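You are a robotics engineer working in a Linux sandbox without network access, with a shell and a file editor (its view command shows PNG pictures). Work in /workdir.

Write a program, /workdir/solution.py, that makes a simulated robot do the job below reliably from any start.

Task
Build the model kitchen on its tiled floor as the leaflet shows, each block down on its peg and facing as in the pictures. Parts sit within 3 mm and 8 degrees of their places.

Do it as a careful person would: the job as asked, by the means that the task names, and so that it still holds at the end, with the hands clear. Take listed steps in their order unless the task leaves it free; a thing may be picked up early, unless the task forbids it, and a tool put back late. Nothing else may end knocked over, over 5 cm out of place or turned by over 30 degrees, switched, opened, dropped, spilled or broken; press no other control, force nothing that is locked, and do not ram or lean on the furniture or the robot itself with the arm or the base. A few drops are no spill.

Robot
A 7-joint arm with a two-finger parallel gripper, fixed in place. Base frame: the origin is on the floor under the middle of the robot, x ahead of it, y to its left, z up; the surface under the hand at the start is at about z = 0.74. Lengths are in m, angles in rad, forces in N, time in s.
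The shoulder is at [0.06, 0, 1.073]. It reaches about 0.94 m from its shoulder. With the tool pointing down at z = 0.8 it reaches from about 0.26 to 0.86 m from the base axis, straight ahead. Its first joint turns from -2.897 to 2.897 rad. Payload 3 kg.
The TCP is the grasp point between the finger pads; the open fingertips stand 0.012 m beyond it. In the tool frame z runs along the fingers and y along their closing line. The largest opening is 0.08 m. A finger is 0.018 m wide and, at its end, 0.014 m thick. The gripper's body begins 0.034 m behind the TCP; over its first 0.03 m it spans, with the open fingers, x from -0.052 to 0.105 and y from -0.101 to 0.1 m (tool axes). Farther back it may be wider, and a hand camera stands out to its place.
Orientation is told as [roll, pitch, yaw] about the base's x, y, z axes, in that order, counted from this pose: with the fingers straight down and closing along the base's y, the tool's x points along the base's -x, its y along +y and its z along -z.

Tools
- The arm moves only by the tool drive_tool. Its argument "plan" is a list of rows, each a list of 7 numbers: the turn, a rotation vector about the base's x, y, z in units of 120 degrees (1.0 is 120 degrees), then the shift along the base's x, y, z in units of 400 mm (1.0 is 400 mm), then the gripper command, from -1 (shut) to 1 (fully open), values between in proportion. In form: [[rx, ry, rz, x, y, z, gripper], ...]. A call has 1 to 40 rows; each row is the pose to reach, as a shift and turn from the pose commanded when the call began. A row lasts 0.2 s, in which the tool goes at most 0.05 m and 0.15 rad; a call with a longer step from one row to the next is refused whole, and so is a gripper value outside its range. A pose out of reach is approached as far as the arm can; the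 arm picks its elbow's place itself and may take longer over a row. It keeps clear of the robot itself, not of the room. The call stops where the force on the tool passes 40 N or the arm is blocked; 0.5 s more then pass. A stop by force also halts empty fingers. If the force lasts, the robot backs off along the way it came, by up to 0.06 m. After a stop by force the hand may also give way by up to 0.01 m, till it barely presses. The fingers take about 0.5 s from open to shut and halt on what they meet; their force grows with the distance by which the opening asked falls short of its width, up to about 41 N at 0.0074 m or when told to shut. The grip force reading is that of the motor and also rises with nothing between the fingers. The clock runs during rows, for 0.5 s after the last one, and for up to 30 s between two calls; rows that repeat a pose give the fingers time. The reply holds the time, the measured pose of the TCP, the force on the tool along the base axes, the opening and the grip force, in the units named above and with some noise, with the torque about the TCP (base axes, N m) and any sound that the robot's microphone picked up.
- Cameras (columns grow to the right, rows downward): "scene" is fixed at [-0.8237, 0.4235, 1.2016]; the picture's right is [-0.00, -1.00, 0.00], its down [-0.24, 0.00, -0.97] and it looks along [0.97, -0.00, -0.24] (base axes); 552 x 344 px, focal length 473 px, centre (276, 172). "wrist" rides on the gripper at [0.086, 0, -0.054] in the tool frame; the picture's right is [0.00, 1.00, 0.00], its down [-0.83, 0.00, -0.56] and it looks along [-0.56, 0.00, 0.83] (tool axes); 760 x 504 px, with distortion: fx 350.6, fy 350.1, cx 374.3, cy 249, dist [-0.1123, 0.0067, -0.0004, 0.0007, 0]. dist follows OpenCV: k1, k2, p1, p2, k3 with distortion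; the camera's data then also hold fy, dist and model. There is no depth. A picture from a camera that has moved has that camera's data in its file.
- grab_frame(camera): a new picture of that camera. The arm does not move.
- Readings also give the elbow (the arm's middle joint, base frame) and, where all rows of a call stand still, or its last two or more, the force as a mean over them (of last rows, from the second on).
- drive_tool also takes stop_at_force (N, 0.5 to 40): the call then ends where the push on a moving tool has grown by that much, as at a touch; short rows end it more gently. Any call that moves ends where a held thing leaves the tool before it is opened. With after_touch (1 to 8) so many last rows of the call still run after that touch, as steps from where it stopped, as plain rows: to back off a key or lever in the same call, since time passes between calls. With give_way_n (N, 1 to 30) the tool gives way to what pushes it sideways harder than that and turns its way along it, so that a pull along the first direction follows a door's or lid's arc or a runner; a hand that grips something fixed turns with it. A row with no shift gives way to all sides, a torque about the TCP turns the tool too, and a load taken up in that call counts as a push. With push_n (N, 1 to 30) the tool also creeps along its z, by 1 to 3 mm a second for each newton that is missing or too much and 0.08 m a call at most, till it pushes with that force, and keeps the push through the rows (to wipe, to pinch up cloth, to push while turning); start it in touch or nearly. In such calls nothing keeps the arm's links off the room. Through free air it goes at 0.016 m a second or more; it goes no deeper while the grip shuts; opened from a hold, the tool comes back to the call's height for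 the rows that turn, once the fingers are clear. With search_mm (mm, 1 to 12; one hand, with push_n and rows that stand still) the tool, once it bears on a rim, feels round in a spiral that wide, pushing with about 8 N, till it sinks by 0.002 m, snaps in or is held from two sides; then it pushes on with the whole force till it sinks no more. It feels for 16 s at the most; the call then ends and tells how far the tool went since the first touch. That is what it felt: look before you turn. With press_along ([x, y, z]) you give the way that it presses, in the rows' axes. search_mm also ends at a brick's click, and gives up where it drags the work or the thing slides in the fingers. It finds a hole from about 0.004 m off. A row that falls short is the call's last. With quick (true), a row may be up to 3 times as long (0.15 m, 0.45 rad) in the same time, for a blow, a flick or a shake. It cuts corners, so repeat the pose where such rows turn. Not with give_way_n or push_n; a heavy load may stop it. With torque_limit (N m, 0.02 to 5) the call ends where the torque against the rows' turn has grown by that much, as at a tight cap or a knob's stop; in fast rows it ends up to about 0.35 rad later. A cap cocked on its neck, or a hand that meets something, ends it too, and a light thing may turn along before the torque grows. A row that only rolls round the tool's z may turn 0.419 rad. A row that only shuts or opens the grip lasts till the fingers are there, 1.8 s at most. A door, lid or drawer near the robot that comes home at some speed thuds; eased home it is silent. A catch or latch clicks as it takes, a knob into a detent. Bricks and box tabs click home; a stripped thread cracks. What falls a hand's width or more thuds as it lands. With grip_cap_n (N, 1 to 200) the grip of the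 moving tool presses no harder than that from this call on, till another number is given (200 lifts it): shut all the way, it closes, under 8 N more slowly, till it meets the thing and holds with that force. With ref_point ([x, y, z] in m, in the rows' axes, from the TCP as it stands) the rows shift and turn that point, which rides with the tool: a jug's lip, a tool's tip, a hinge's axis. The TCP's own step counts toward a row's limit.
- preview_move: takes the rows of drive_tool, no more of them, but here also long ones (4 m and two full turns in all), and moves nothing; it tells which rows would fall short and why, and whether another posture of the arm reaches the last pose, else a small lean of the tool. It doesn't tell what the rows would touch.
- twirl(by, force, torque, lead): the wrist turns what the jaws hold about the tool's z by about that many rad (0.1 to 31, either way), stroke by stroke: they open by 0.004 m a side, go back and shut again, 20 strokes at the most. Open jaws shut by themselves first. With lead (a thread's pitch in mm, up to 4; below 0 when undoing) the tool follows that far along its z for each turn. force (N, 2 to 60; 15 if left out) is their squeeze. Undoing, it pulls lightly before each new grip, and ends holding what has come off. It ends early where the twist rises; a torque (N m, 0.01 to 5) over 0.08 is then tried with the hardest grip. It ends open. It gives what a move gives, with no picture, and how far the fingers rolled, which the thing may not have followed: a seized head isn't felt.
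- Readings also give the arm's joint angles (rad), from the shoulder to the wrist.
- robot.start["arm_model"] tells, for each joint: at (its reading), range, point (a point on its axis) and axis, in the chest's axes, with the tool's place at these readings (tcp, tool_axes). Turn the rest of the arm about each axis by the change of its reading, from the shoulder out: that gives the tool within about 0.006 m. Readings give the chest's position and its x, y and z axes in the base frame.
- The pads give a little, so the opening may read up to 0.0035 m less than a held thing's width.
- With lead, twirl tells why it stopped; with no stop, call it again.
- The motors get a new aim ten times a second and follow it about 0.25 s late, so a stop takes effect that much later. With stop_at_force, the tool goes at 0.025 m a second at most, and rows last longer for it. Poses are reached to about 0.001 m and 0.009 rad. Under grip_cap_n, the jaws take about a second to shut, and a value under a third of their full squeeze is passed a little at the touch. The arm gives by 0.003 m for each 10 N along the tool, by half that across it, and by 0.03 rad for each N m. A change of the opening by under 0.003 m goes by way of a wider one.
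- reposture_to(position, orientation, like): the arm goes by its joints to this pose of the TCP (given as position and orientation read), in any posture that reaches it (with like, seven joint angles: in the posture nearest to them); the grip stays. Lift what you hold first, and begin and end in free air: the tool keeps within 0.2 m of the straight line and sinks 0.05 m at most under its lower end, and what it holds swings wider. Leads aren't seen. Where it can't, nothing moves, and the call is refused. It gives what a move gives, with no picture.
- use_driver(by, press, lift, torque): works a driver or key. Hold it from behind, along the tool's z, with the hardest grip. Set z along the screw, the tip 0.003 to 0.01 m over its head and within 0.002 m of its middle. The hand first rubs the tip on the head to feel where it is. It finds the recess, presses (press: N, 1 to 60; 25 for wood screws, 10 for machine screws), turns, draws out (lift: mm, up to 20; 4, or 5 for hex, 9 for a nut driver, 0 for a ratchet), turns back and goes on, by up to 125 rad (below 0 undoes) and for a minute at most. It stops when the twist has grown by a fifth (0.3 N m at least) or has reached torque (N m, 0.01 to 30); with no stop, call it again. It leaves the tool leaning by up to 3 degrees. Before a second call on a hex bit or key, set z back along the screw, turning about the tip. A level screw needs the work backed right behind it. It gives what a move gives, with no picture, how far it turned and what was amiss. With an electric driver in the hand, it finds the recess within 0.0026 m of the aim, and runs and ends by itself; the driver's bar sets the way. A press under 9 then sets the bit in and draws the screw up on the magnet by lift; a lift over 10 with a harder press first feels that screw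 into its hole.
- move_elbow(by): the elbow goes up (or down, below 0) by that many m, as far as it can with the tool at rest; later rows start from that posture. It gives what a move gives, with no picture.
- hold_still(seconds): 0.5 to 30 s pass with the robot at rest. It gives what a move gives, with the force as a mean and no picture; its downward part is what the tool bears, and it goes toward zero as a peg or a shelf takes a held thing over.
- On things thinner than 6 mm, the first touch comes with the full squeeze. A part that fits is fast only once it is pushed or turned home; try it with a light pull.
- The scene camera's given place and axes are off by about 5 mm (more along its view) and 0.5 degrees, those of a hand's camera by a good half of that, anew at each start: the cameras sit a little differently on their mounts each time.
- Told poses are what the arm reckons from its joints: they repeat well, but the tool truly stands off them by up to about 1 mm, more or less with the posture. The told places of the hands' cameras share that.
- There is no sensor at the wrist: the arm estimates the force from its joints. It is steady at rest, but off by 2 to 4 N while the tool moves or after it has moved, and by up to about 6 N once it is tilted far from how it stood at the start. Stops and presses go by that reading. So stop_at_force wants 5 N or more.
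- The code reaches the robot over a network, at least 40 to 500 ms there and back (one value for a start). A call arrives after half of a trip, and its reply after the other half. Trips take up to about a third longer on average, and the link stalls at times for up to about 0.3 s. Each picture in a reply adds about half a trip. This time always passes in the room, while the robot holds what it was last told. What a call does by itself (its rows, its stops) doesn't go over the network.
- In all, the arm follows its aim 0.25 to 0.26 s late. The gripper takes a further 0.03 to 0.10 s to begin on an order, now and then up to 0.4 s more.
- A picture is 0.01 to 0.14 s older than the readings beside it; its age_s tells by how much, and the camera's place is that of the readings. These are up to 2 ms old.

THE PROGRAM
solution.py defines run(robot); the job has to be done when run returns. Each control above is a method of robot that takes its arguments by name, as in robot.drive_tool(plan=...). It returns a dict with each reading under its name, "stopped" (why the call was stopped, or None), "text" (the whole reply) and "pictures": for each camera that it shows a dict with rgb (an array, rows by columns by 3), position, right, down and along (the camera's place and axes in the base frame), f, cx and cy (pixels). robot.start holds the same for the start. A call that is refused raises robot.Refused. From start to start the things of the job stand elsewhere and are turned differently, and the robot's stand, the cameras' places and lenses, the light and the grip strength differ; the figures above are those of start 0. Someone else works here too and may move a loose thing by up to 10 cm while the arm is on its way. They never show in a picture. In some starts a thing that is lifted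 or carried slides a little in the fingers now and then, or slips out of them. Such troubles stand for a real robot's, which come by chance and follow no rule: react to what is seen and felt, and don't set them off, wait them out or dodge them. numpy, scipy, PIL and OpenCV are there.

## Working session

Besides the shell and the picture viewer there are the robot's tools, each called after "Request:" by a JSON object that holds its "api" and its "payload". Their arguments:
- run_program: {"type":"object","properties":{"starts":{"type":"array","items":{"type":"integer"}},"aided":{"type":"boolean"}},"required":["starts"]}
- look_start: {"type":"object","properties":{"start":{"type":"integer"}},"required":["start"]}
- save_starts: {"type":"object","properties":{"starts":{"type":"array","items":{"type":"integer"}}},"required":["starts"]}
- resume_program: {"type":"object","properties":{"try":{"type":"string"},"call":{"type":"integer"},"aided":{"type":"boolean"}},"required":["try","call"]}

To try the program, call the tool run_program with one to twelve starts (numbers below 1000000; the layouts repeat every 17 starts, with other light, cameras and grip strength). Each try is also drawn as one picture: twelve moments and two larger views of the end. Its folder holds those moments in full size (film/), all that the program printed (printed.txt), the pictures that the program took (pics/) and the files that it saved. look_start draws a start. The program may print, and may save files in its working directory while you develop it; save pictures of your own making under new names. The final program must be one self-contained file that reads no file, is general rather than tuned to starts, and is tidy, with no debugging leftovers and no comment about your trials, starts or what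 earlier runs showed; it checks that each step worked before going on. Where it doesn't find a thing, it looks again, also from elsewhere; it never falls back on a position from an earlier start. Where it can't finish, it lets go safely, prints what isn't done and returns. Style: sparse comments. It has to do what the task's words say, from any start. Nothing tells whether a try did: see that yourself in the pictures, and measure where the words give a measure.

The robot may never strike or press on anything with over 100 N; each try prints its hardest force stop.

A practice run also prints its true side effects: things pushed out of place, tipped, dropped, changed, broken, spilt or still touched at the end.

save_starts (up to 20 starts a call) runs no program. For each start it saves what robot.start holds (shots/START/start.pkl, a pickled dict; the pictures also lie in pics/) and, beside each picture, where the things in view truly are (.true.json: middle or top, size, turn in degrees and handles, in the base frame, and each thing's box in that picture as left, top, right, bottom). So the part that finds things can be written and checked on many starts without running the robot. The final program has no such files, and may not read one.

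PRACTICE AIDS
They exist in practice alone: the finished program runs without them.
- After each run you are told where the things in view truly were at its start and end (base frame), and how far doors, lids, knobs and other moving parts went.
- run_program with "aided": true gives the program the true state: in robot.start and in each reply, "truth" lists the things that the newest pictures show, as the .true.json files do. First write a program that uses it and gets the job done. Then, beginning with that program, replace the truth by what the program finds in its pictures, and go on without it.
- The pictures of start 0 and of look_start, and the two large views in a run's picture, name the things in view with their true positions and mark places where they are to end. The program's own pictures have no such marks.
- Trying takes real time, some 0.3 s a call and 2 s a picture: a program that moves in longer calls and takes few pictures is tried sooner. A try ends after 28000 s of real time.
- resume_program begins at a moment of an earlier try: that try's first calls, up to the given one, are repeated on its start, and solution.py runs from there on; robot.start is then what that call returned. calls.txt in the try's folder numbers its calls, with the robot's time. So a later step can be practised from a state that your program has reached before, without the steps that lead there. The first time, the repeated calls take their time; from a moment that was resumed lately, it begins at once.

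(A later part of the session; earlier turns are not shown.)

```bash
cd /workdir && cat src/35_chain.py src/40_arm.py
```

```text
# ---------------------------------------------------------------- the arm

TOOL_DOWN = np.diag([-1.0, 1.0, -1.0])
WIDEST = 0.08
TIP = 0.0123
BODY = Boxes.spanning([(-23, 23, -101, 101, -62, -34), (-32, 32, -104, 104, -108, -62), (-52, -23, -17, 17, -81, -43),
                       (30, 75, -6, 6, -97, -68), (73, 110, -14, 14, -83, -46), (-45, 45, -86, 104, -146, -108),
                       (-48, 48, -48, 48, -290, -146)])


def fingers(opening, travel=0.0):
    w = opening / 2 / MM
    return Boxes.spanning([(-x, x, s * (w + a), s * (w + b + travel / MM), z0, z1) for s in (-1, 1) for x, a, b, z0, z1 in
                           ((9, 0, 14.5, -6, TIP / MM), (10, 4, 21, -14, -5), (11, 9, 27, -34, -14))])


def hand(opening):
    return BODY + fingers(opening)


def reading_pose(reply):
    return pose(Rotation.from_euler("xyz", reply["orientation"]).as_matrix() @ TOOL_DOWN, reply["position"])


class Chain:
    """The arm's kinematics, for many poses at once."""

    def __init__(self, start):
        model, chest = start["arm_model"], pose(np.transpose(start["chest axes"]), start["chest position"])
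        self.at, self.range = np.array(model["at"]), np.array(model["range"])
        self.range[3, 0] = 0.66
        self.points, self.axes = apply(chest, model["point"]), np.array(model["axis"]) @ chest[:3, :3].T
        self.tool = reading_pose(start)
        self.shoulder = self.points[1]

    def forward(self, q):
        R, p, points, axes = np.eye(3), np.zeros((len(q), 3)), [], []
        for point, axis, angle in zip(self.points, self.axes, (q - self.at).T):
            points.append(p + R @ point)
            axes.append(np.broadcast_to(R @ axis, p.shape))
            K = np.cross(np.eye(3), axis)
            R = R @ (np.eye(3) + np.sin(angle)[:, None, None] * K + (1 - np.cos(angle))[:, None, None] * (K @ K))
            p = points[-1] - R @ point
        return pose(R, p) @ self.tool, np.stack(points, 1), np.stack(axes, 1)

    def bearing(self, T):
        offset = T[..., :3, 3] - self.shoulder
        return np.arctan2(offset[..., 1], offset[..., 0])

    def split(self, T):
        """An orientation as a turn about the vertical, within the wrist's range, and a lean after it."""
        z = T[..., :3, 2]
        lean = unit(np.cross(-UP, z)) * np.arccos(np.clip(-z[..., 2:], -1, 1))
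        upright = turn(-lean) @ T[..., :3, :3] @ TOOL_DOWN
        middle = self.bearing(T) - self.range[6].mean()
        return middle + wrap(np.arctan2(upright[..., 1, 0], upright[..., 0, 0]) - middle), lean

    def solve(self, T):
        """For each pose: how far the joints stay from their ends (below 0: out of reach), and the arm's points."""
        q = np.tile([0.0, 0.55, 0.0, 1.7, 0.0, 0.9, 0.0], (len(T), 1))
        q[:, 0] = self.bearing(T)
        q[:, 6] = q[:, 0] - self.split(T)[0]
        ease = np.array([1.0, 1.0, 0.25, 1.0, 0.6, 1.0, 1.0])
        for i in range(16):
            now, points, axes = self.forward(q)
            error = np.hstack([T[:, :3, 3] - now[:, :3, 3], 0.3 * turn_vector(T[:, :3, :3] @ np.swapaxes(now[:, :3, :3], 1, 2))])
            J = np.concatenate([np.cross(axes, now[:, None, :3, 3] - points), 0.3 * axes], 2)
            pull = -q * np.array([0, 0, 0.5, 0, 0.2, 0, 0]) * (i < 12)
            gram = np.swapaxes(J, 1, 2) @ (J * ease[:, None]) + np.eye(6) * (2e-3 if i < 4 else 5e-5)
            rest = error - (pull[:, None] @ J)[:, 0]
            q = q + np.clip(pull + ease * (J @ np.linalg.solve(gram, rest[..., None]))[..., 0], -0.4, 0.4)
            q[:, 3] = np.maximum(q[:, 3], 0.55)
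        slack = np.minimum(q - self.range[:, 0], self.range[:, 1] - q).min(1)
        return np.where(np.linalg.norm(error, axis=1) < 0.002, slack, -1.0), points


def between(A, B, step, angle):
    """Poses from A (left out) straight to B."""
    shift, w = B[:3, 3] - A[:3, 3], turn_vector(B[:3, :3] @ A[:3, :3].T)
    n = max(1, math.ceil(max(np.linalg.norm(shift) / step, np.linalg.norm(w) / angle)))
    f = np.arange(1, n + 1)[:, None] / n
    return pose(turn(f * w) @ A[:3, :3], A[:3, 3] + f * shift)


def upper_hull(values):
    x = np.arange(len(values))
    for i, j in itertools.combinations(x, 2):
        values = np.where((x > i) & (x < j), np.maximum(values, np.interp(x, (i, j), values[[i, j]])), values)
    return values


class Arm:
    """Moves the tool in the frame in which the hand's camera is told, which differs a little from the readings'."""

    def __init__(self, robot):
        self.robot, self.chain = robot, Chain(robot.start)
        self.grip, self.load = WIDEST, Boxes()
        self.offset, self.mount, self.grey = np.zeros(3), np.eye(4), None
        self.read(robot.start)
        self.camera = inverse(self.T) @ View(robot.start["pictures"]["wrist"]).told

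    def read(self, reply):
        self.T = shifted(reading_pose(reply), self.offset)
        self.width, self.stopped = reply["width"], reply["stopped"]

    def rows(self, poses):
        turns = turn_vector(poses[:, :3, :3] @ self.T[:3, :3].T) / math.radians(120)
        grip = np.full(len(poses), np.clip(2 * self.grip / WIDEST - 1, -1, 1))
        return np.column_stack([turns, (poses[:, :3, 3] - self.T[:3, 3]) / 0.4, grip]).tolist()

    def follow(self, path, step=0.04, **options):
        """Goes straight from pose to pose; False if the arm was stopped on the way or fell short."""
        path = [self.T] + list(path)
        todo = np.concatenate([between(A, B, step, min(0.12, 4 * step)) for A, B in zip(path, path[1:])])
        while len(todo):
            turned = np.linalg.norm(turn_vector(todo[:40, :3, :3] @ self.T[:3, :3].T), axis=1) > 2.8
            n = int(np.argmax(turned)) if turned.any() else len(turned)
            self.read(self.robot.drive_tool(plan=self.rows(todo[:n]), **options))
            short = np.linalg.norm(self.T[:3, 3] - todo[n - 1, :3, 3]) > 0.008 or angle_between(self.T, todo[n - 1]) > 0.028
            if self.stopped or short:
                return False
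            todo = todo[n:]
        return True

    def set_grip(self, opening, **options):
        self.grip = opening
        self.read(self.robot.drive_tool(plan=self.rows(self.T[None]), **options))

    def creep(self, target, step):
        """Goes slowly to a pose; False if something is in the way."""
        return any(self.follow([target], step, stop_at_force=8) or distance(self.T, target) < 0.0012 for _ in range(2))

    def touch(self, depth):
        """Goes down until the tool meets something; True if it did."""
        self.follow([shifted(self.T, -depth * UP)], 0.0015, stop_at_force=7)
        return bool(self.stopped)

    def settle(self, target, point):
        """Corrects the tool's pose until a point that rides on it is where it should be."""
        for _ in range(3):
            error = apply(target, point) - apply(self.T, point)
            if np.linalg.norm(error[:2]) > 0.0004:
                self.follow([shifted(self.T, error)] * 2)

    def feel_for_hole(self):
        self.read(self.robot.drive_tool(plan=self.rows(np.array([self.T] * 3)), push_n=9, search_mm=4, press_along=[0, 0, -1]))

    def shape(self):
        return hand(self.width) + self.load

    def travel(self, target, obstacles, opening):
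        """Goes clear of the obstacles to a pose; False if there is no way or the arm did not get there."""
        shape = self.shape() if len(self.load) else hand(min(opening, self.width)) + fingers(max(opening, self.width))
        path = self.route(self.T, target, shape, obstacles)
        if path is None:
            return False
        self.grip = opening
        return self.follow(np.concatenate([path, target[None]]))

    def look(self):
        blind = fingers(self.width).moved(inverse(self.camera))
        view = View(self.robot.grab_frame(camera="wrist")["pictures"]["wrist"], self.mount, blind, self.grey)
        view.reading = shifted(self.T, -self.offset)
        return view

    def adopt(self, views, mount, grey):
        """Takes over a calibration, and finds the offset of the readings from the same views."""
        A = np.vstack([np.hstack([view.reading[:3, :3], np.eye(3)[:, :2]]) for view in views])
        x = np.linalg.lstsq(A, np.concatenate([view.told[:3, 3] - view.reading[:3, 3] for view in views]), rcond=None)[0]
        R = Rotation.from_matrix([view.reading[:3, :3].T @ view.told[:3, :3] for view in views]).mean().as_matrix()
        self.T = shifted(self.T, np.r_[x[3:], 0] - self.offset)
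        self.camera, self.offset, self.mount, self.grey = pose(R, x[:3]), np.r_[x[3:], 0], mount, grey
        for view in views:
            view.grey = grey

    def aimed(self, eyes, targets, bearings):
        """Tool poses that put the camera at the eyes, with the targets in the middle of its picture."""
        along = unit(targets - eyes)
        right = np.stack([-np.sin(bearings), np.cos(bearings), 0 * bearings], -1)
        right = unit(right - along * (along * right).sum(-1, keepdims=True))
        return pose(np.stack([right, np.cross(along, right), along], -1), eyes) @ inverse(self.camera)

    def room(self, poses, obstacles):
        """For each pose: the joints' slack, and how far the wrist and forearm stay from the obstacles."""
        slack, points = self.chain.solve(poses)
        if not len(obstacles):
            return slack, np.ones(len(poses))
        spots = np.stack([points[:, 5] + f * (points[:, 3] - points[:, 5]) for f in (0, 0.25, 0.5)], 1)
        beyond = np.maximum(np.abs(obstacles.local(spots.reshape(-1, 3))) - obstacles.halves[:, None], 0)
        return slack, np.linalg.norm(beyond, axis=2).min(0).reshape(-1, 3).min(1) - 0.08

    def arc(self, A, B):
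        """Poses from A to B, turning the way that the wrist allows."""
        (yaw0, lean0), (yaw1, lean1) = self.chain.split(A), self.chain.split(B)
        turning = abs(yaw1 - yaw0) + np.linalg.norm(lean1 - lean0)
        f = np.linspace(0, 1, 2 + int(max(np.linalg.norm(B[:3, 3] - A[:3, 3]) / 0.03, turning / 0.115)))[:, None]
        R = turn(lean0 + f * (lean1 - lean0)) @ turn_z(yaw0 + f[:, 0] * (yaw1 - yaw0)) @ TOOL_DOWN
        return pose(R, A[:3, 3] + f * (B[:3, 3] - A[:3, 3]))

    def route(self, A, B, shape, obstacles, margin=0.014):
        """The lowest clear way from A to B for a shape that rides on the tool, or None."""
        line = self.arc(A, B)
        lifts = np.r_[0:0.06:0.01, 0.06:0.4:0.02]
        lifted = shifted(line[:, None], lifts[:, None] * UP)
        gaps = shape.clearance(lifted.reshape(-1, 4, 4), obstacles, margin).reshape(len(line), -1)
        near_end = np.linalg.norm(line[:, None, :3, 3] - line[[0, -1], :3, 3], axis=2) / 0.05
        near_end = near_end + np.linalg.norm(line[:, None, :2, 0] - line[[0, -1], :2, 0], axis=2) / 0.5
        wanted = np.minimum(margin, (gaps[[0, -1], 0] + near_end * margin).min(1))
        blocked = gaps < wanted[:, None] - 0.002
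        heights = np.where(blocked, lifts + np.gradient(lifts), 0).max(1)
        heights = upper_hull(line[:, 2, 3] + ndimage.maximum_filter1d(heights, 3)) - line[:, 2, 3]
        for end in (0, -1):
            if gaps[end, lifts <= heights[end]].min() < min(gaps[end, 0], 0.003) - 0.002:
                return None
        inward = unit((self.chain.shoulder - line[:, :3, 3]) * (1, 1, 0)) * np.sin(np.linspace(0, math.pi, len(line)))[:, None]
        for rise, pull in ((0, 0), (0.05, 0), (0.1, 0), (0.05, 0.06), (0.1, -0.06), (0.12, 0.12), (0.2, 0), (0.2, -0.12)):
            path = shifted(line, (heights + rise)[:, None] * UP + pull * inward)
            slack, gap = self.room(path, obstacles)
            clear = not pull or (shape.clearance(path, obstacles, margin) >= wanted - 0.002).all()
            if clear and slack.min() >= min(0.02, *slack[[0, -1]]) > -0.02 and gap.min() > min(0, *gap[[0, -1]]) - 0.005:
                return np.concatenate([path, B[None]])
        return None
```

```bash
cd /workdir && cat src/45_plan.py
```

```text
# ---------------------------------------------------------------- planning moves

GRASP = np.dtype([("pose", float, (4, 4)), ("width", float), ("contact", float), ("by_peg", bool)])
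PAD = grid(np.linspace(-8, 8, 9), [0.0], np.linspace(-5, 11.3, 12)).reshape(-1, 3) * MM
STAND_OFF, FINGER_TRAVEL = 0.06, 0.003
OPEN_GROUND = Boxes(pose(p=(0, 0, -0.1)), (1, 1, 0.1))

Move = collections.namedtuple("Move", "cost part grasp goal slot")


@functools.lru_cache(None)
def grasps_of(kind):
    """Tool poses in a block's frame, with the width between the pads and the share of a pad that touches."""
    found = []
    for axis, angle, flip in itertools.product(np.flatnonzero(kind.half < 0.0365), np.radians(np.arange(0, 360, 15)), (1, -1)):
        y, width = flip * np.eye(3)[axis], 2 * kind.half[axis]
        z = turn(y * angle) @ np.roll(y, 1)
        R = np.column_stack([np.cross(y, z), y, z])
        extent = np.abs(R.T) @ kind.half
        count = int(np.clip(extent[0] / 0.004, 4, 12))
        sideways, depths = np.linspace(-extent[0], extent[0], 2 * count + 1), np.arange(-extent[2] - 0.008, extent[2], 0.0005)
        poses = pose(R, grid(sideways, [0.0], depths)[:, 0] @ R.T)
        flat, far = poses.reshape(-1, 4, 4), np.flatnonzero(np.abs(z) > 0.1)
        short = (apply(flat, [(-0.009, 0, TIP), (0.009, 0, TIP)]) * np.sign(z) <= kind.half - 0.0016).all(1)
        palm_free = BODY.clearance(flat, kind.boxes, 0.006) >= 0.006
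        chosen = np.zeros(poses.shape[:2], bool)
        for faces in (far, far[:1], far[1:]) if len(far) > 1 else (far,):
            deepest = np.cumprod((palm_free & short[:, faces].all(1)).reshape(chosen.shape), axis=1).sum(1) - 1
            for less in (0, 3, 12, 24):
                chosen[deepest >= less, deepest[deepest >= less] - less] = True
        poses = poses[chosen]
        contact = kind.body.contain(apply(poses, PAD).reshape(-1, 3)).reshape(len(poses), len(PAD)).mean(1)
        usable = (contact > min(0.27, 18 * kind.half.max())) & (fingers(width, FINGER_TRAVEL).clearance(poses, kind.extras) > 0.0005)
        found += [(T, width, share, False) for T, share in zip(poses[usable], contact[usable])]
    if kind is ISLAND:
        found += [(pose(turn_z(k * math.pi / 2) @ TOOL_DOWN, (kind.half + TIP) * UP), 0.014, 0.2, True) for k in range(4)]
    return np.rec.array(found, GRASP)


def stances(kind):
    """Upright, and the leans from which a block rights itself when it is let go."""
    leans = np.minimum(0.55 * np.arctan(kind.half[1::-1] / np.ptp(kind.boxes.corners()[:, 2]) * (3 if kind is TAP else 2)), 0.35)
    return [np.eye(3)] + [turn(sign * lean * axis) for lean, axis in zip(leans, np.eye(3)) for sign in (-1, 1) if lean > 0.14]


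def skewed(T, skew):
    return pose(turn_z(skew) @ T[..., :3, :3], T[..., :3, 3])


def skew_allowance(skew):
    return 0.025 * abs(skew)


def crowding(tools, width, obstacles, skew=0.0):
    """How tight it is for the hand to come to these poses, shut and lift; inf where it can't."""
    gaps = np.tile([0.015, 0.006], (len(tools), 1))
    free = np.ones(len(tools), bool)
    for back, lift in ((0, 0), (0.025, 0), (STAND_OFF, 0), (0, 0.025), (0, 0.05)):
        for k, (shape, least) in enumerate(((BODY, 0.003), (fingers(width, FINGER_TRAVEL + skew_allowance(skew)), 0.0008))):
            if free.any():
                gaps[free, k] = np.minimum(gaps[free, k], shape.clearance(shifted(backed(tools[free], back), lift * UP), obstacles, 0.015))
                free &= gaps[:, k] > least
    return np.where(free, (1 - gaps / (0.015, 0.006)) ** 2 @ (2.0, 0.6), np.inf)


def cheapest(costs, grasps, each):
    """The indices of the cheapest few grasps for every way that the hand may be turned."""
    order = np.argsort(costs)[:np.isfinite(costs).sum()]
    ways = np.rint(grasps.pose[order, :3, :3] * 50).reshape(-1, 9) @ np.sqrt(np.arange(2, 11)) + grasps.by_peg[order]
    return np.array([i for way in np.unique(ways) for i in order[ways == way][:each]], int)


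class Planner:
    def __init__(self, arm, scene):
        self.arm, self.scene, self.failures, self.safe = arm, scene, [], {}

    def strain(self, tools, obstacles):
        """How near to its limits the arm comes at these poses and just before them; inf where it doesn't reach."""
        slack, gap = self.arm.room(np.concatenate([tools, backed(tools, STAND_OFF), shifted(tools, 0.04 * UP)]), obstacles)
        slack, gap = slack.reshape(3, -1).min(0), gap.reshape(3, -1).min(0)
        cost = np.where((slack > 0.04) & (gap > 0), np.maximum(1 - slack / 0.3, 0) ** 2, np.inf)
        for T in self.failures:
            cost += 1.5 * ((distance(tools, T) < 0.02) & (np.abs(tools[:, :3, :3] - T[:3, :3]).max((1, 2)) < 0.15))
        return cost

    def costs(self, kind, poses, grasps, obstacles, reach=True, skew=0.0):
        """For each pose of a block and each grasp: the cost of taking the block from there, or of leaving it there."""
        tools = skewed(poses, skew)[:, None] @ grasps.pose
        tilt = np.arccos(np.clip(-tools[..., 2, 2], -1, 1))
        lever = np.linalg.norm(tools[..., :2, 3] - poses[:, None, :2, 3], axis=2)
        cost = ((1 - grasps.contact) ** 2 + 0.8 * tilt ** 2 + 0.3 * (grasps.width > 0.065) + grasps.by_peg
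                + (5 + 4e5 * kind.half.prod()) * lever / np.sqrt(grasps.contact))
        cost[tilt > np.where(grasps.by_peg, 0.06, 1.25)] = np.inf
        if skew:
            cost[(lever > 0.025) | (grasps.width > 0.055) | grasps.by_peg] = np.inf
        gaps = np.array([kind.boxes.clearance(shifted(poses, lift * UP), obstacles, 0.0) for lift in (0, 0.02, 0.05)])
        cost[gaps.min(0) < np.maximum(gaps[0], -0.004) - 0.004] = np.inf
        for width in np.unique(grasps.width):
            among = np.isfinite(cost) & (grasps.width == width)
            cost[among] += crowding(tools[among], width, obstacles, skew)
        among = np.isfinite(cost)
        if reach and among.any():
            cost[among] += self.strain(tools[among], obstacles)
        return cost

    def slot_costs(self, slot, obstacles):
        """The poses that fill a slot, and the grasps' costs there; they are higher where the camera won't see the foot."""
        kind, grasps = slot.kind, grasps_of(slot.kind)
        goals = self.scene.place(slot) @ kind.likenesses
        costs = self.costs(kind, goals, grasps, obstacles)
        rim = face_points(kind.half, 2, -1, np.linspace(-1, 1, 5))
        rim = apply(goals[0], rim + 0.001 * np.sign(rim) * (1, 1, -2) + 0.003 * UP)
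        hiding = obstacles + kind.boxes.moved(goals[0])
        for goal, row in zip(goals, costs):
            chosen = cheapest(row, grasps, 8)
            seen = np.array([(~hiding.hide((goal @ grasps.pose[i] @ self.arm.camera)[:3, 3], rim)).sum() for i in chosen])
            row[np.setdiff1d(np.arange(len(row)), chosen)] += 1.0
            row[chosen] += np.maximum(1 - seen / 5, 0)
        return goals, costs

    def free_poses(self, part, R, obstacles, aims):
        """Poses on flat free ground, turned in many ways, for a block that is to lie as R has it."""
        bench, kind = self.scene.bench, part.kind
        places = apply(bench.frame, grid(np.arange(-0.6, 0.6, 0.01), np.arange(-0.15, 0.25, 0.01), [0.0]).reshape(-1, 3))
        places = places[bench.table.grown((-0.075, -0.075, 1)).contain(places)]
        away = np.linalg.norm((places - self.arm.chain.shoulder)[:, :2], axis=1)
        places, awkward = places[np.abs(away - 0.55) < 0.24], 20 * np.maximum(np.abs(away - 0.55) - 0.07, 0)[np.abs(away - 0.55) < 0.24] ** 2
        half, ground, chosen = np.abs(R) @ kind.half, bench.level(places), []
        places[:, 2] = ground + half[2]
        raised = Boxes(pose(p=(0, 0, 0.02)), half + (0, 0, 0.018))
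        standing = obstacles[~np.isin(obstacles.halves[:, 0], (FLOOR.halves[0, 0], WORK_MAT.halves[0, 0], bench.table.halves[0, 0]))]
        for yaw in heading(bench.floor) + np.arange(12) * math.pi / 6:
            poses = pose(turn_z(yaw), places)
            rim = apply(poses, face_points(half + 0.007, 2, 0, np.linspace(-1, 1, 4)))
            flat = (bench.level(rim.reshape(-1, 3)).reshape(len(poses), -1) == ground[:, None]).all(1)
            gap = np.full(len(poses), -1.0)
            gap[flat] = raised.clearance(poses[flat], standing, 0.07)
            for aim, pull, count, apart in aims:
                cost = np.where(gap > 0.008, awkward - 12 * gap + pull * np.linalg.norm((places - aim)[:, :2], axis=1), np.inf)
                for _ in range(count):
                    k = cost.argmin()
                    if np.isfinite(cost[k]):
                        chosen.append(poses[k] @ pose(R))
                        cost[np.linalg.norm(places - places[k], axis=1) < apart] = np.inf
        return np.unique(np.reshape(chosen, (-1, 4, 4)), axis=0)

    def set_aside(self, part, grasps, taking, R, keep_clear, aims, further):
        """The best move to a free place; `further` gives the cost of going on from each of such places."""
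        obstacles = self.scene.obstacles(part)
        poses = self.free_poses(part, R, obstacles + keep_clear, aims) if len(grasps) else []
        if not len(poses):
            return Move(np.inf, part, None, None, None)
        costs = taking + self.costs(part.kind, poses, grasps, obstacles) + 1.5 * distance(poses, part.T)[:, None]
        possible = np.isfinite(costs).any(1)
        if possible.any():
            costs[possible] += further(poses[possible])[:, None]
        i, j = np.unravel_index(costs.argmin(), costs.shape)
        return Move(costs[i, j], part, grasps[j], poses[i], None)

    def takings(self, part):
        """The grasps' costs for taking a block. One that is out of reach is taken askew, and turns as the fingers shut."""
        obstacles = self.scene.obstacles(part)
        for part.skew in (0.0, 0.25, -0.25, 0.5, -0.5):
            costs = self.costs(part.kind, part.T[None], grasps_of(part.kind), obstacles, skew=part.skew)[0]
            if np.isfinite(costs).any() or not np.isfinite(self.costs(part.kind, part.T[None], grasps_of(part.kind), obstacles, False)).any():
                break
        return costs

    @functools.lru_cache(None)
    def standing(self, kind):
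        """For each stance of a block, the grasps' costs for leaving it thus on open ground."""
        poses = np.array([pose(R, np.abs(R[2]) @ kind.half * UP) for R in stances(kind)])
        costs = self.costs(kind, poses, grasps_of(kind), OPEN_GROUND, False) + 2 * (poses[:, 2:3, 2] < 1)
        return np.where(grasps_of(kind).by_peg, np.inf, costs)

    def staging(self, part, slot, taking, keep_clear=Boxes()):
        """The best move that stands a block up where it can be taken for its slot."""
        scene, kind, grasps = self.scene, part.kind, grasps_of(part.kind)
        goals, leaving = self.slot_costs(slot, scene.bench.fixtures() + scene.kitchen(slot))
        last, later, due = cheapest(leaving.min(0), grasps, 2), scene.obstacles(part) + scene.kitchen(slot), not len(keep_clear)

        def further(poses):
            poses = np.array([laid_flat(kind, T, scene.bench) for T in poses])
            carrying = distance(poses, goals[0])[:, None] * (1.5 + 25 * due * grasps.by_peg[last])
            return (self.costs(kind, poses, grasps[last], later) + leaving.min(0)[last] + carrying).min(1, initial=np.inf)

        aims = [(part.centre, 1.5, 4, 0.09), (goals[0][:3, 3], 1.5, 2, 0.09)]
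        if due and grasps.by_peg[last].any():
            aims.append((goals[0][:3, 3], 20.0, 8, 0.025))
        for R, standing in zip(stances(kind), self.standing(kind)):
            first = cheapest(taking + standing, grasps, 3)
            move = self.set_aside(part, grasps[first], taking[first], R, keep_clear + kind.body.moved(goals[0]), aims, further)
            if np.isfinite(move.cost):
                break
        return move

    def shifting(self, part, grasps, taking, keep_clear):
        """The best move to a place where a block lies so that it can be stood up, or at least nearer to that."""
        kind, obstacles, moves = part.kind, self.scene.obstacles(part), []
        standing = self.standing(kind).min(0)
        for up in np.vstack([np.eye(3), -np.eye(3)]):
            R = next(Q for Q in QUARTER_TURNS if Q[2] @ up > 0.5)
            half, now = np.abs(R) @ kind.half, up @ part.T[2, :3]
            if up[2] > 0.5 or (half[2] < 3 * half.min() and kind not in (TAP, SCALE)) or now > 0.7:
                lying = self.costs(kind, pose(R, half * UP)[None], grasps_of(kind), OPEN_GROUND, False)[0]
                then = cheapest(lying + standing, grasps_of(kind), 1)

                def further(poses):
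                    costs = self.costs(kind, poses, grasps_of(kind)[then], obstacles) + standing[then]
                    return costs.min(1, initial=12 - 3 * up[2]) + 3 * (up[2] < 0.5)

                moves.append(self.set_aside(part, grasps, taking, R, keep_clear, [(part.centre, 0.5, 6, 0.1)], further))
        return min(moves, key=lambda move: move.cost)

    def aside(self, part, keep_clear, depth=2):
        """A move that takes a block out of the way, or else one that frees it."""
        taking, grasps = self.takings(part), grasps_of(part.kind)
        if not np.isfinite(taking).any():
            return self.freeing(part, part.T, depth - 1) if depth else None
        slot = [slot for slot in self.scene.open_slots() if slot.kind is part.kind][0]
        keep_clear = keep_clear + self.scene.kitchen().grown(0.03)
        move = self.staging(part, slot, taking, keep_clear)
        if not np.isfinite(move.cost):
            first = cheapest(np.where(grasps.by_peg, np.inf, taking), grasps, 4)
            move = self.shifting(part, grasps[first], taking[first], keep_clear + part.kind.body.moved(part.T).grown(0.02))
        return move if np.isfinite(move.cost) else None

    def freeing(self, part, T, depth=2):
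        """A move of one of the loose blocks that keep the hand from this block at this pose."""
        scene, kind = self.scene, part.kind
        costs = self.costs(kind, T[None], grasps_of(kind), scene.bench.fixtures() + solids(scene.built()))[0]
        chosen = cheapest(costs, grasps_of(kind), 6)
        near = [other for other in scene.loose() if other is not part and distance(other.T, T) < 0.3]
        if not len(chosen) or not near:
            return None
        blocks = np.array([~np.isfinite(self.costs(kind, T[None], grasps_of(kind)[chosen], other.boxes, False)[0]) for other in near])
        order = np.argsort(costs[chosen] + 3 * blocks.sum(0))
        for k in dict.fromkeys(k for column in blocks.T[order] for k in np.flatnonzero(column)):
            move = self.aside(near[k], kind.body.moved(T).grown(0.1), depth)
            if move:
                return move
        return None

    def towards(self, part, slot):
        """The next move that brings a block into its slot or nearer to that, or None."""
        grasps, taking = grasps_of(part.kind), self.takings(part)
        goals, leaving = self.slot_costs(slot, self.scene.obstacles(part))
        if not np.isfinite(leaving).any():
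            return self.freeing(part, goals[0])
        if not np.isfinite(taking).any():
            return self.freeing(part, part.T)
        costs = taking + leaving + distance(part.T, goals[0]) * (1.5 + 25 * grasps.by_peg) + (np.inf if part.skew else 0)
        i, j = np.unravel_index(costs.argmin(), costs.shape)
        move = Move(costs[i, j], part, grasps[j], goals[i], slot)
        if move.cost > leaving.min() + 3 + 2 * part.moves:
            staged = self.staging(part, slot, taking)
            if staged.cost + 1 + 2 * part.moves < move.cost:
                move = staged
        return move if np.isfinite(move.cost) else self.aside(part, Boxes())

    def endangered(self, part):
        """Whether the kitchen, as it grows, would keep the hand from this block."""
        scene = self.scene
        slot = [slot for slot in scene.open_slots() if slot.kind is part.kind][-1]
        if slot is scene.open_slots()[0] or distance(part.T, scene.bench.floor) > 0.35:
            return False
        now, later = (self.costs(part.kind, part.T[None], grasps_of(part.kind), scene.bench.fixtures() + kitchen).min()
                      for kitchen in (solids(scene.built()), scene.kitchen(slot)))
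        return later > now + 2

    def rescue(self):
        """A move that takes an endangered block to a safe place, or None if there is no need."""
        for part in self.scene.loose():
            if part not in self.safe or distance(part.T, self.safe[part]) > 0.01:
                move = self.aside(part, part.boxes) if part.moves < 3 and self.endangered(part) else None
                if move:
                    return move
                self.safe[part] = part.T
        return None
```

```bash
cd /workdir && cat src/50_scout.py
```

```text
# ---------------------------------------------------------------- looking

WHOLE_BENCH = (-0.72, -0.24), (0.78, 0.42)
SURVEY = (((0.08, 0.02, 0.3), (0.3, 0.08), 1.3), ((0.22, 0.14, 0.35), (0.24, 0.18), 0), ((0.44, 0.14, 0.35), (0.45, 0.18), 0),
          ((0.6, 0.0, 0.33), (0.42, 0.06), -1.2), ((0.44, -0.17, 0.33), (0.46, 0.0), 0), ((0.22, -0.19, 0.33), (0.24, -0.02), 0))
FACES = list(itertools.product(range(3), (-1, 1)))


class Scout:
    """Takes the pictures that keep the scene up to date. `amiss` lists the spots that want a new look."""

    def __init__(self, arm, scene):
        self.arm, self.scene, self.amiss, self.surveys = arm, scene, [], 0

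    def keep_high(self, level):
        """Keeps the hand above the tallest block, wherever that may stand."""
        arm = self.arm
        self.scene.unknown = Boxes(pose(p=(0, 0, level)), (2, 2, 0.15))
        lowest = apply(arm.T, hand(arm.grip).corners())[:, 2].min()
        if lowest < level + 0.17:
            arm.follow([shifted(arm.T, (level + 0.17 - lowest) * UP)])
        arm.grip = WIDEST

    def look_from_any(self, poses):
        """A picture from the first of these poses that the arm can get to, or None."""
        arm, obstacles = self.arm, self.scene.obstacles()
        slack, gap = arm.room(poses, obstacles)
        for T in poses[(slack > 0.1) & (gap > 0) & (hand(WIDEST).clearance(poses, obstacles) > 0.018)][:8]:
            if arm.travel(T, obstacles, WIDEST):
                return arm.look()
        return None

    def look_from(self, frame, eye, target, bearing):
        """A picture from as near to the wanted place as the arm can get."""
        arm, eye, target = self.arm, apply(frame, eye), apply(frame, target)
        pull, swing, rise = grid(np.arange(-0.06, 0.25, 0.02), np.arange(-1.2, 1.3, 0.3), (0, 0.025, 0.05)).reshape(-1, 3).T
        eyes = eye + pull[:, None] * unit((arm.chain.shoulder - eye) * (1, 1, 0)) + rise[:, None] * UP
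        poses = arm.aimed(eyes, target, heading(frame) + bearing + swing)
        return self.look_from_any(poses[np.argsort(np.abs(pull) + 0.06 * np.abs(swing) + rise)]) or arm.look()

    def find_bench(self):
        arm, scene = self.arm, self.scene
        level, bearing = BENCH_HEIGHT - TABLE_LEVEL, arm.chain.bearing(arm.T)
        self.keep_high(level + MAT_LEVEL)
        for swing in (0, -0.5, 0.5, -1.0, 1.0, -1.5, 1.5):
            frame = pose(turn_z(np.clip(bearing + swing, -1.7, 1.7)), (*arm.chain.shoulder[:2], level))
            floor, clarity = find_floor(self.look_from(frame, (0.40, 0, 0.42), (0.49, 0, 0), 0), level)
            if clarity > 0.15:
                break
        else:
            raise Unfinished("the tiled floor was not found")
        facing = floor @ pose(turn_z(math.pi * (floor[:3, 1] @ (floor[:3, 3] - arm.chain.shoulder) < 0)))
        views = [self.look_from(facing, eye, (0, 0, 0), bearing) for eye, bearing in
                 (((0.17, 0, 0.27), math.pi), ((-0.17, 0, 0.27), 0), ((0, -0.05, 0.28), math.pi / 2), ((0, -0.16, 0.24), math.pi / 2))]
        floor, mount = calibrate(views, floor)
        arm.adopt(views, mount, floor_grey(views, floor))
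        scene.bench = bench = Bench(views, floor, arm.chain.shoulder)
        views.append(self.look_from(bench.frame, (0, 0.0, 0.3), (0, 0.29, 0.08), math.pi / 2))
        bench.find_leaflet(views[3:])
        views += self.survey()
        bench.find_surroundings(views)
        self.update(views, *WHOLE_BENCH)
        if scene.missing():
            self.update(self.survey(), *WHOLE_BENCH)

    def survey(self):
        """Pictures of the whole bench, from other places each time."""
        frame = self.scene.bench.frame
        shift = 0.05 * min(self.surveys, 1) * np.array([math.cos(2.4 * self.surveys), math.sin(2.4 * self.surveys), 0])
        self.surveys += 1
        self.keep_high(frame[2, 3])
        views = [self.look_from(frame, shift + (0, 0.08, 0.33), (0, 0.13, 0), math.pi / 2)]
        for side, (eye, target, swing) in itertools.product((-1, 1), SURVEY):
            views.append(self.look_from(frame, shift + np.multiply(eye, (side, 1, 1)), (side * target[0], target[1], 0), math.pi / 2 - side * swing))
        return views

    def recover(self):
        """Looks round the spot where something is amiss, and over the whole bench if a block stays missing."""
        frame, spot = self.scene.bench.frame, self.amiss[-1]
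        x, y, _ = apply(inverse(frame), spot)
        self.keep_high(frame[2, 3])
        views = [self.look_from(frame, (x + dx, min(y + dy, 0.16), 0.3), (x, y, 0), math.pi / 2 + swing)
                 for dx, dy, swing in ((-0.16, 0, -1.0), (-0.06, -0.14, 0), (0.06, -0.14, 0), (0.16, 0, 1.0), (0, 0.07, 0))]
        self.amiss = [other for other in self.amiss if np.linalg.norm(other - spot) > 0.1]
        self.update(views, np.maximum((x - 0.24, y - 0.24), WHOLE_BENCH[0]), np.minimum((x + 0.24, y + 0.24), WHOLE_BENCH[1]))
        if self.scene.missing() and not self.amiss:
            self.update(self.survey(), *WHOLE_BENCH)

    def update(self, views, low, high):
        """Drops the blocks that are no longer where they were, and searches a part of the bench for the missing ones."""
        scene, bench = self.scene, self.scene.bench
        scene.parts = [part for part in scene.parts if not self.absent(part, views)]
        kinds = [kind for kind in scene.missing() if kind not in SMALL]
        found = Search(bench, views, low, high).find(kinds, scene.parts) if kinds else []
        scene.parts += found
        for part in found:
            near = nearest_views(views, part.centre, 8)
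            part.T = refit(part, near[:6], scene.occluders(part), bench)[0]
            orient(part, near, scene.occluders(part), close=False)
        for kind in SMALL:
            if kind in scene.missing():
                spots = leftovers(bench, views, scene.parts, low, high, 0.012)
                fits = [find_small(kind, spot, bench, views, scene.occluders()) for spot in spots[:4]]
                scene.parts += [part for rating, part in sorted(fits, key=lambda pair: -pair[0])[:1] if rating > 0.95]
        scene.unknown = Boxes()

    def absent(self, part, views, held=Boxes()):
        outline, others = part.kind.outline, self.scene.occluders(part) + held
        views = nearest_views(views, part.centre, 3)
        share, amount = agreement(outline, fit(outline, part.T, views, others, (5, 3, 2), 1.5 * TIGHT), views, others)
        return amount > 0.15 * len(outline.points) * len(views) and share < (0.2 if part.slot else 0.3)

    def lose(self, part, why):
        self.scene.parts.remove(part)
        self.amiss.append(part.centre)
        raise Mishap(f"the {part.kind.name} {why}")

    def watch(self, view, spot, held=Boxes()):
        """Checks that the loose blocks round a spot are still where they were."""
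        for part in self.scene.loose():
            if np.linalg.norm(part.centre - spot) < 0.16 and self.absent(part, [view], held):
                self.lose(part, "is no longer where it was")

    def track(self, part, view):
        """Refines a block's pose on a close picture."""
        others, bench = self.scene.occluders(part), self.scene.bench
        if len(part.kind.outline.visible(view, part.T, others)[0]) < 0.1 * len(part.kind.outline.points):
            return
        T, share = refit(part, [view], others, bench)
        if share < 0.4:
            self.lose(part, "is not where it was")
        unmoved = distance(T, part.T) < 0.003 and angle_between(T, part.T) < 0.1
        part.T, part.views = T, part.views[-2:] * int(unmoved) + [view]
        if len(part.views) > 1:
            part.T = refit(part, part.views, others, bench)[0]

    def close_look(self, part, views):
        """A close picture of the faces that may be the block's front and have not been seen well, or None."""
        arm, kind, others = self.arm, part.kind, self.scene.occluders(part)
        normals = np.array([sign * part.T[:3, axis] for axis, sign in FACES])
        points = np.array([apply(part.T, face_points(kind.half, axis, sign, (-0.7, 0, 0.7))) for axis, sign in FACES])

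        def quality(eye):
            sight = eye - points.mean(1)
            shown = 1 - others.hide(eye, points.reshape(-1, 3)).reshape(6, -1).mean(1)
            return np.clip(((unit(sight) * normals).sum(1) - 0.22) / 0.3, 0, 1) * shown ** 2 / np.maximum(np.linalg.norm(sight, axis=1), 0.15)

        fronts = np.array([-(part.T @ Q)[:3, 1] for Q in [np.eye(4)] + part.rivals])
        wanted = np.where((normals @ fronts.T > 0.9).any(1), 1.0, 0.25) / (1 + 0.6 * sum(quality(view.eye) for view in views))
        away, elevation, azimuth = grid((0.15, 0.19, 0.24, 0.3), np.radians((26, 36, 48, 62)), np.arange(16) * math.pi / 8).reshape(-1, 3).T
        eyes = part.centre - away[:, None] * np.column_stack([np.cos(elevation) * np.cos(azimuth), np.cos(elevation) * np.sin(azimuth), -np.sin(elevation)])
        poses = arm.aimed(eyes, part.centre, azimuth)
        gains = np.array([quality(eye) @ wanted for eye in eyes]) * (1 - 0.04 * np.abs(arm.chain.split(poses)[0] - arm.chain.split(arm.T)[0]))
        for view in views:
            gains *= np.minimum(np.linalg.norm(eyes - view.eye, axis=1) / 0.1, 1)
        return self.look_from_any(poses[np.argsort(-gains)][:(gains > 0).sum()])

    def inspect(self, part):
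        """Takes close pictures of a block until it is plain how it lies, or no further picture helps."""
        scene, views = self.scene, []
        part.inspections += 1
        while len(views) < 6:
            view = self.close_look(part, views)
            if view is None:
                break
            views.append(view)
            others = scene.occluders(part)
            if part.kind not in SMALL:
                self.track(part, view)
                orient(part, [view], others, close=True)
            elif len(views) >= 3:
                rating, found = find_small(part.kind, part.centre, scene.bench, views, others)
                if rating < 0.9:
                    self.lose(part, "is not where it was")
                part.T, part.ways, part.views = found.T, found.ways, views[-3:]
                orient(part, views, others, close=True)
                part.T = refit(part, part.views, others, scene.bench)[0]
            if not part.rivals:
                break
        part.inspected = True

    def locate(self, slot, view, hiding):
        """A slot's pose as one picture shows it, by the kitchen round it and by the block below."""
        scene, floor = self.scene, self.scene.bench.floor
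        others = hiding + solids(scene.loose())
        outline = Outline(FLOOR + solids(scene.built()).moved(inverse(floor)), 0.003, TILE_LINES)
        outline = outline.near(slot.T[:3, 3] - slot.kind.half * UP, 0.13)
        seen = fit(outline, floor, [view], others, (7, 5, 3, 2), np.repeat([0.0015, 0.005], 3))
        share, amount = agreement(outline, seen, [view], others)
        if share < 0.25 and amount > 60:
            self.amiss.append(floor[:3, 3])
            raise Mishap("the kitchen is not where it was")
        if slot.on is None:
            return seen @ slot.T
        others += solids(part for part in scene.built() if part.slot is not slot.on)
        below = fit(slot.on.kind.outline, seen @ slot.on.T, [view], others, (3, 2, 2), np.array([3e-4, 3e-4, 1e-4, 1e-3, 1e-3, 0.01]))
        return below @ inverse(slot.on.T) @ slot.T

    def misfit(self, part, slot, view):
        """A block's pose near its slot, how well the picture bears that out, and how far its corners are off."""
        kind, others = part.kind, self.scene.occluders(part)
        place = self.locate(slot, view, part.boxes)
        place = min(place @ kind.likenesses, key=lambda T: angle_between(T, part.T))
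        T = fit(kind.outline, place, [view], others, (8, 5, 3, 2), np.repeat([0.0015, 0.03], 3))
        corners = CORNERS * kind.half
        return T, agreement(kind.outline, T, [view], others)[0], np.linalg.norm(apply(T, corners) - apply(place, corners), axis=1).max()

    def check_kitchen(self):
        """Looks over the finished kitchen; True if every block is still in its place."""
        scene = self.scene
        self.keep_high(scene.bench.frame[2, 3])
        views = [self.look_from(scene.bench.floor, (x, -0.13, 0.27), (0.2 * x, 0.02, 0.05), math.pi / 2 + 4 * x) for x in (-0.13, 0, 0.13)]
        scene.unknown = Boxes()
        for part in scene.built():
            if self.absent(part, views):
                self.lose(part, "has left its place")
        return True
```

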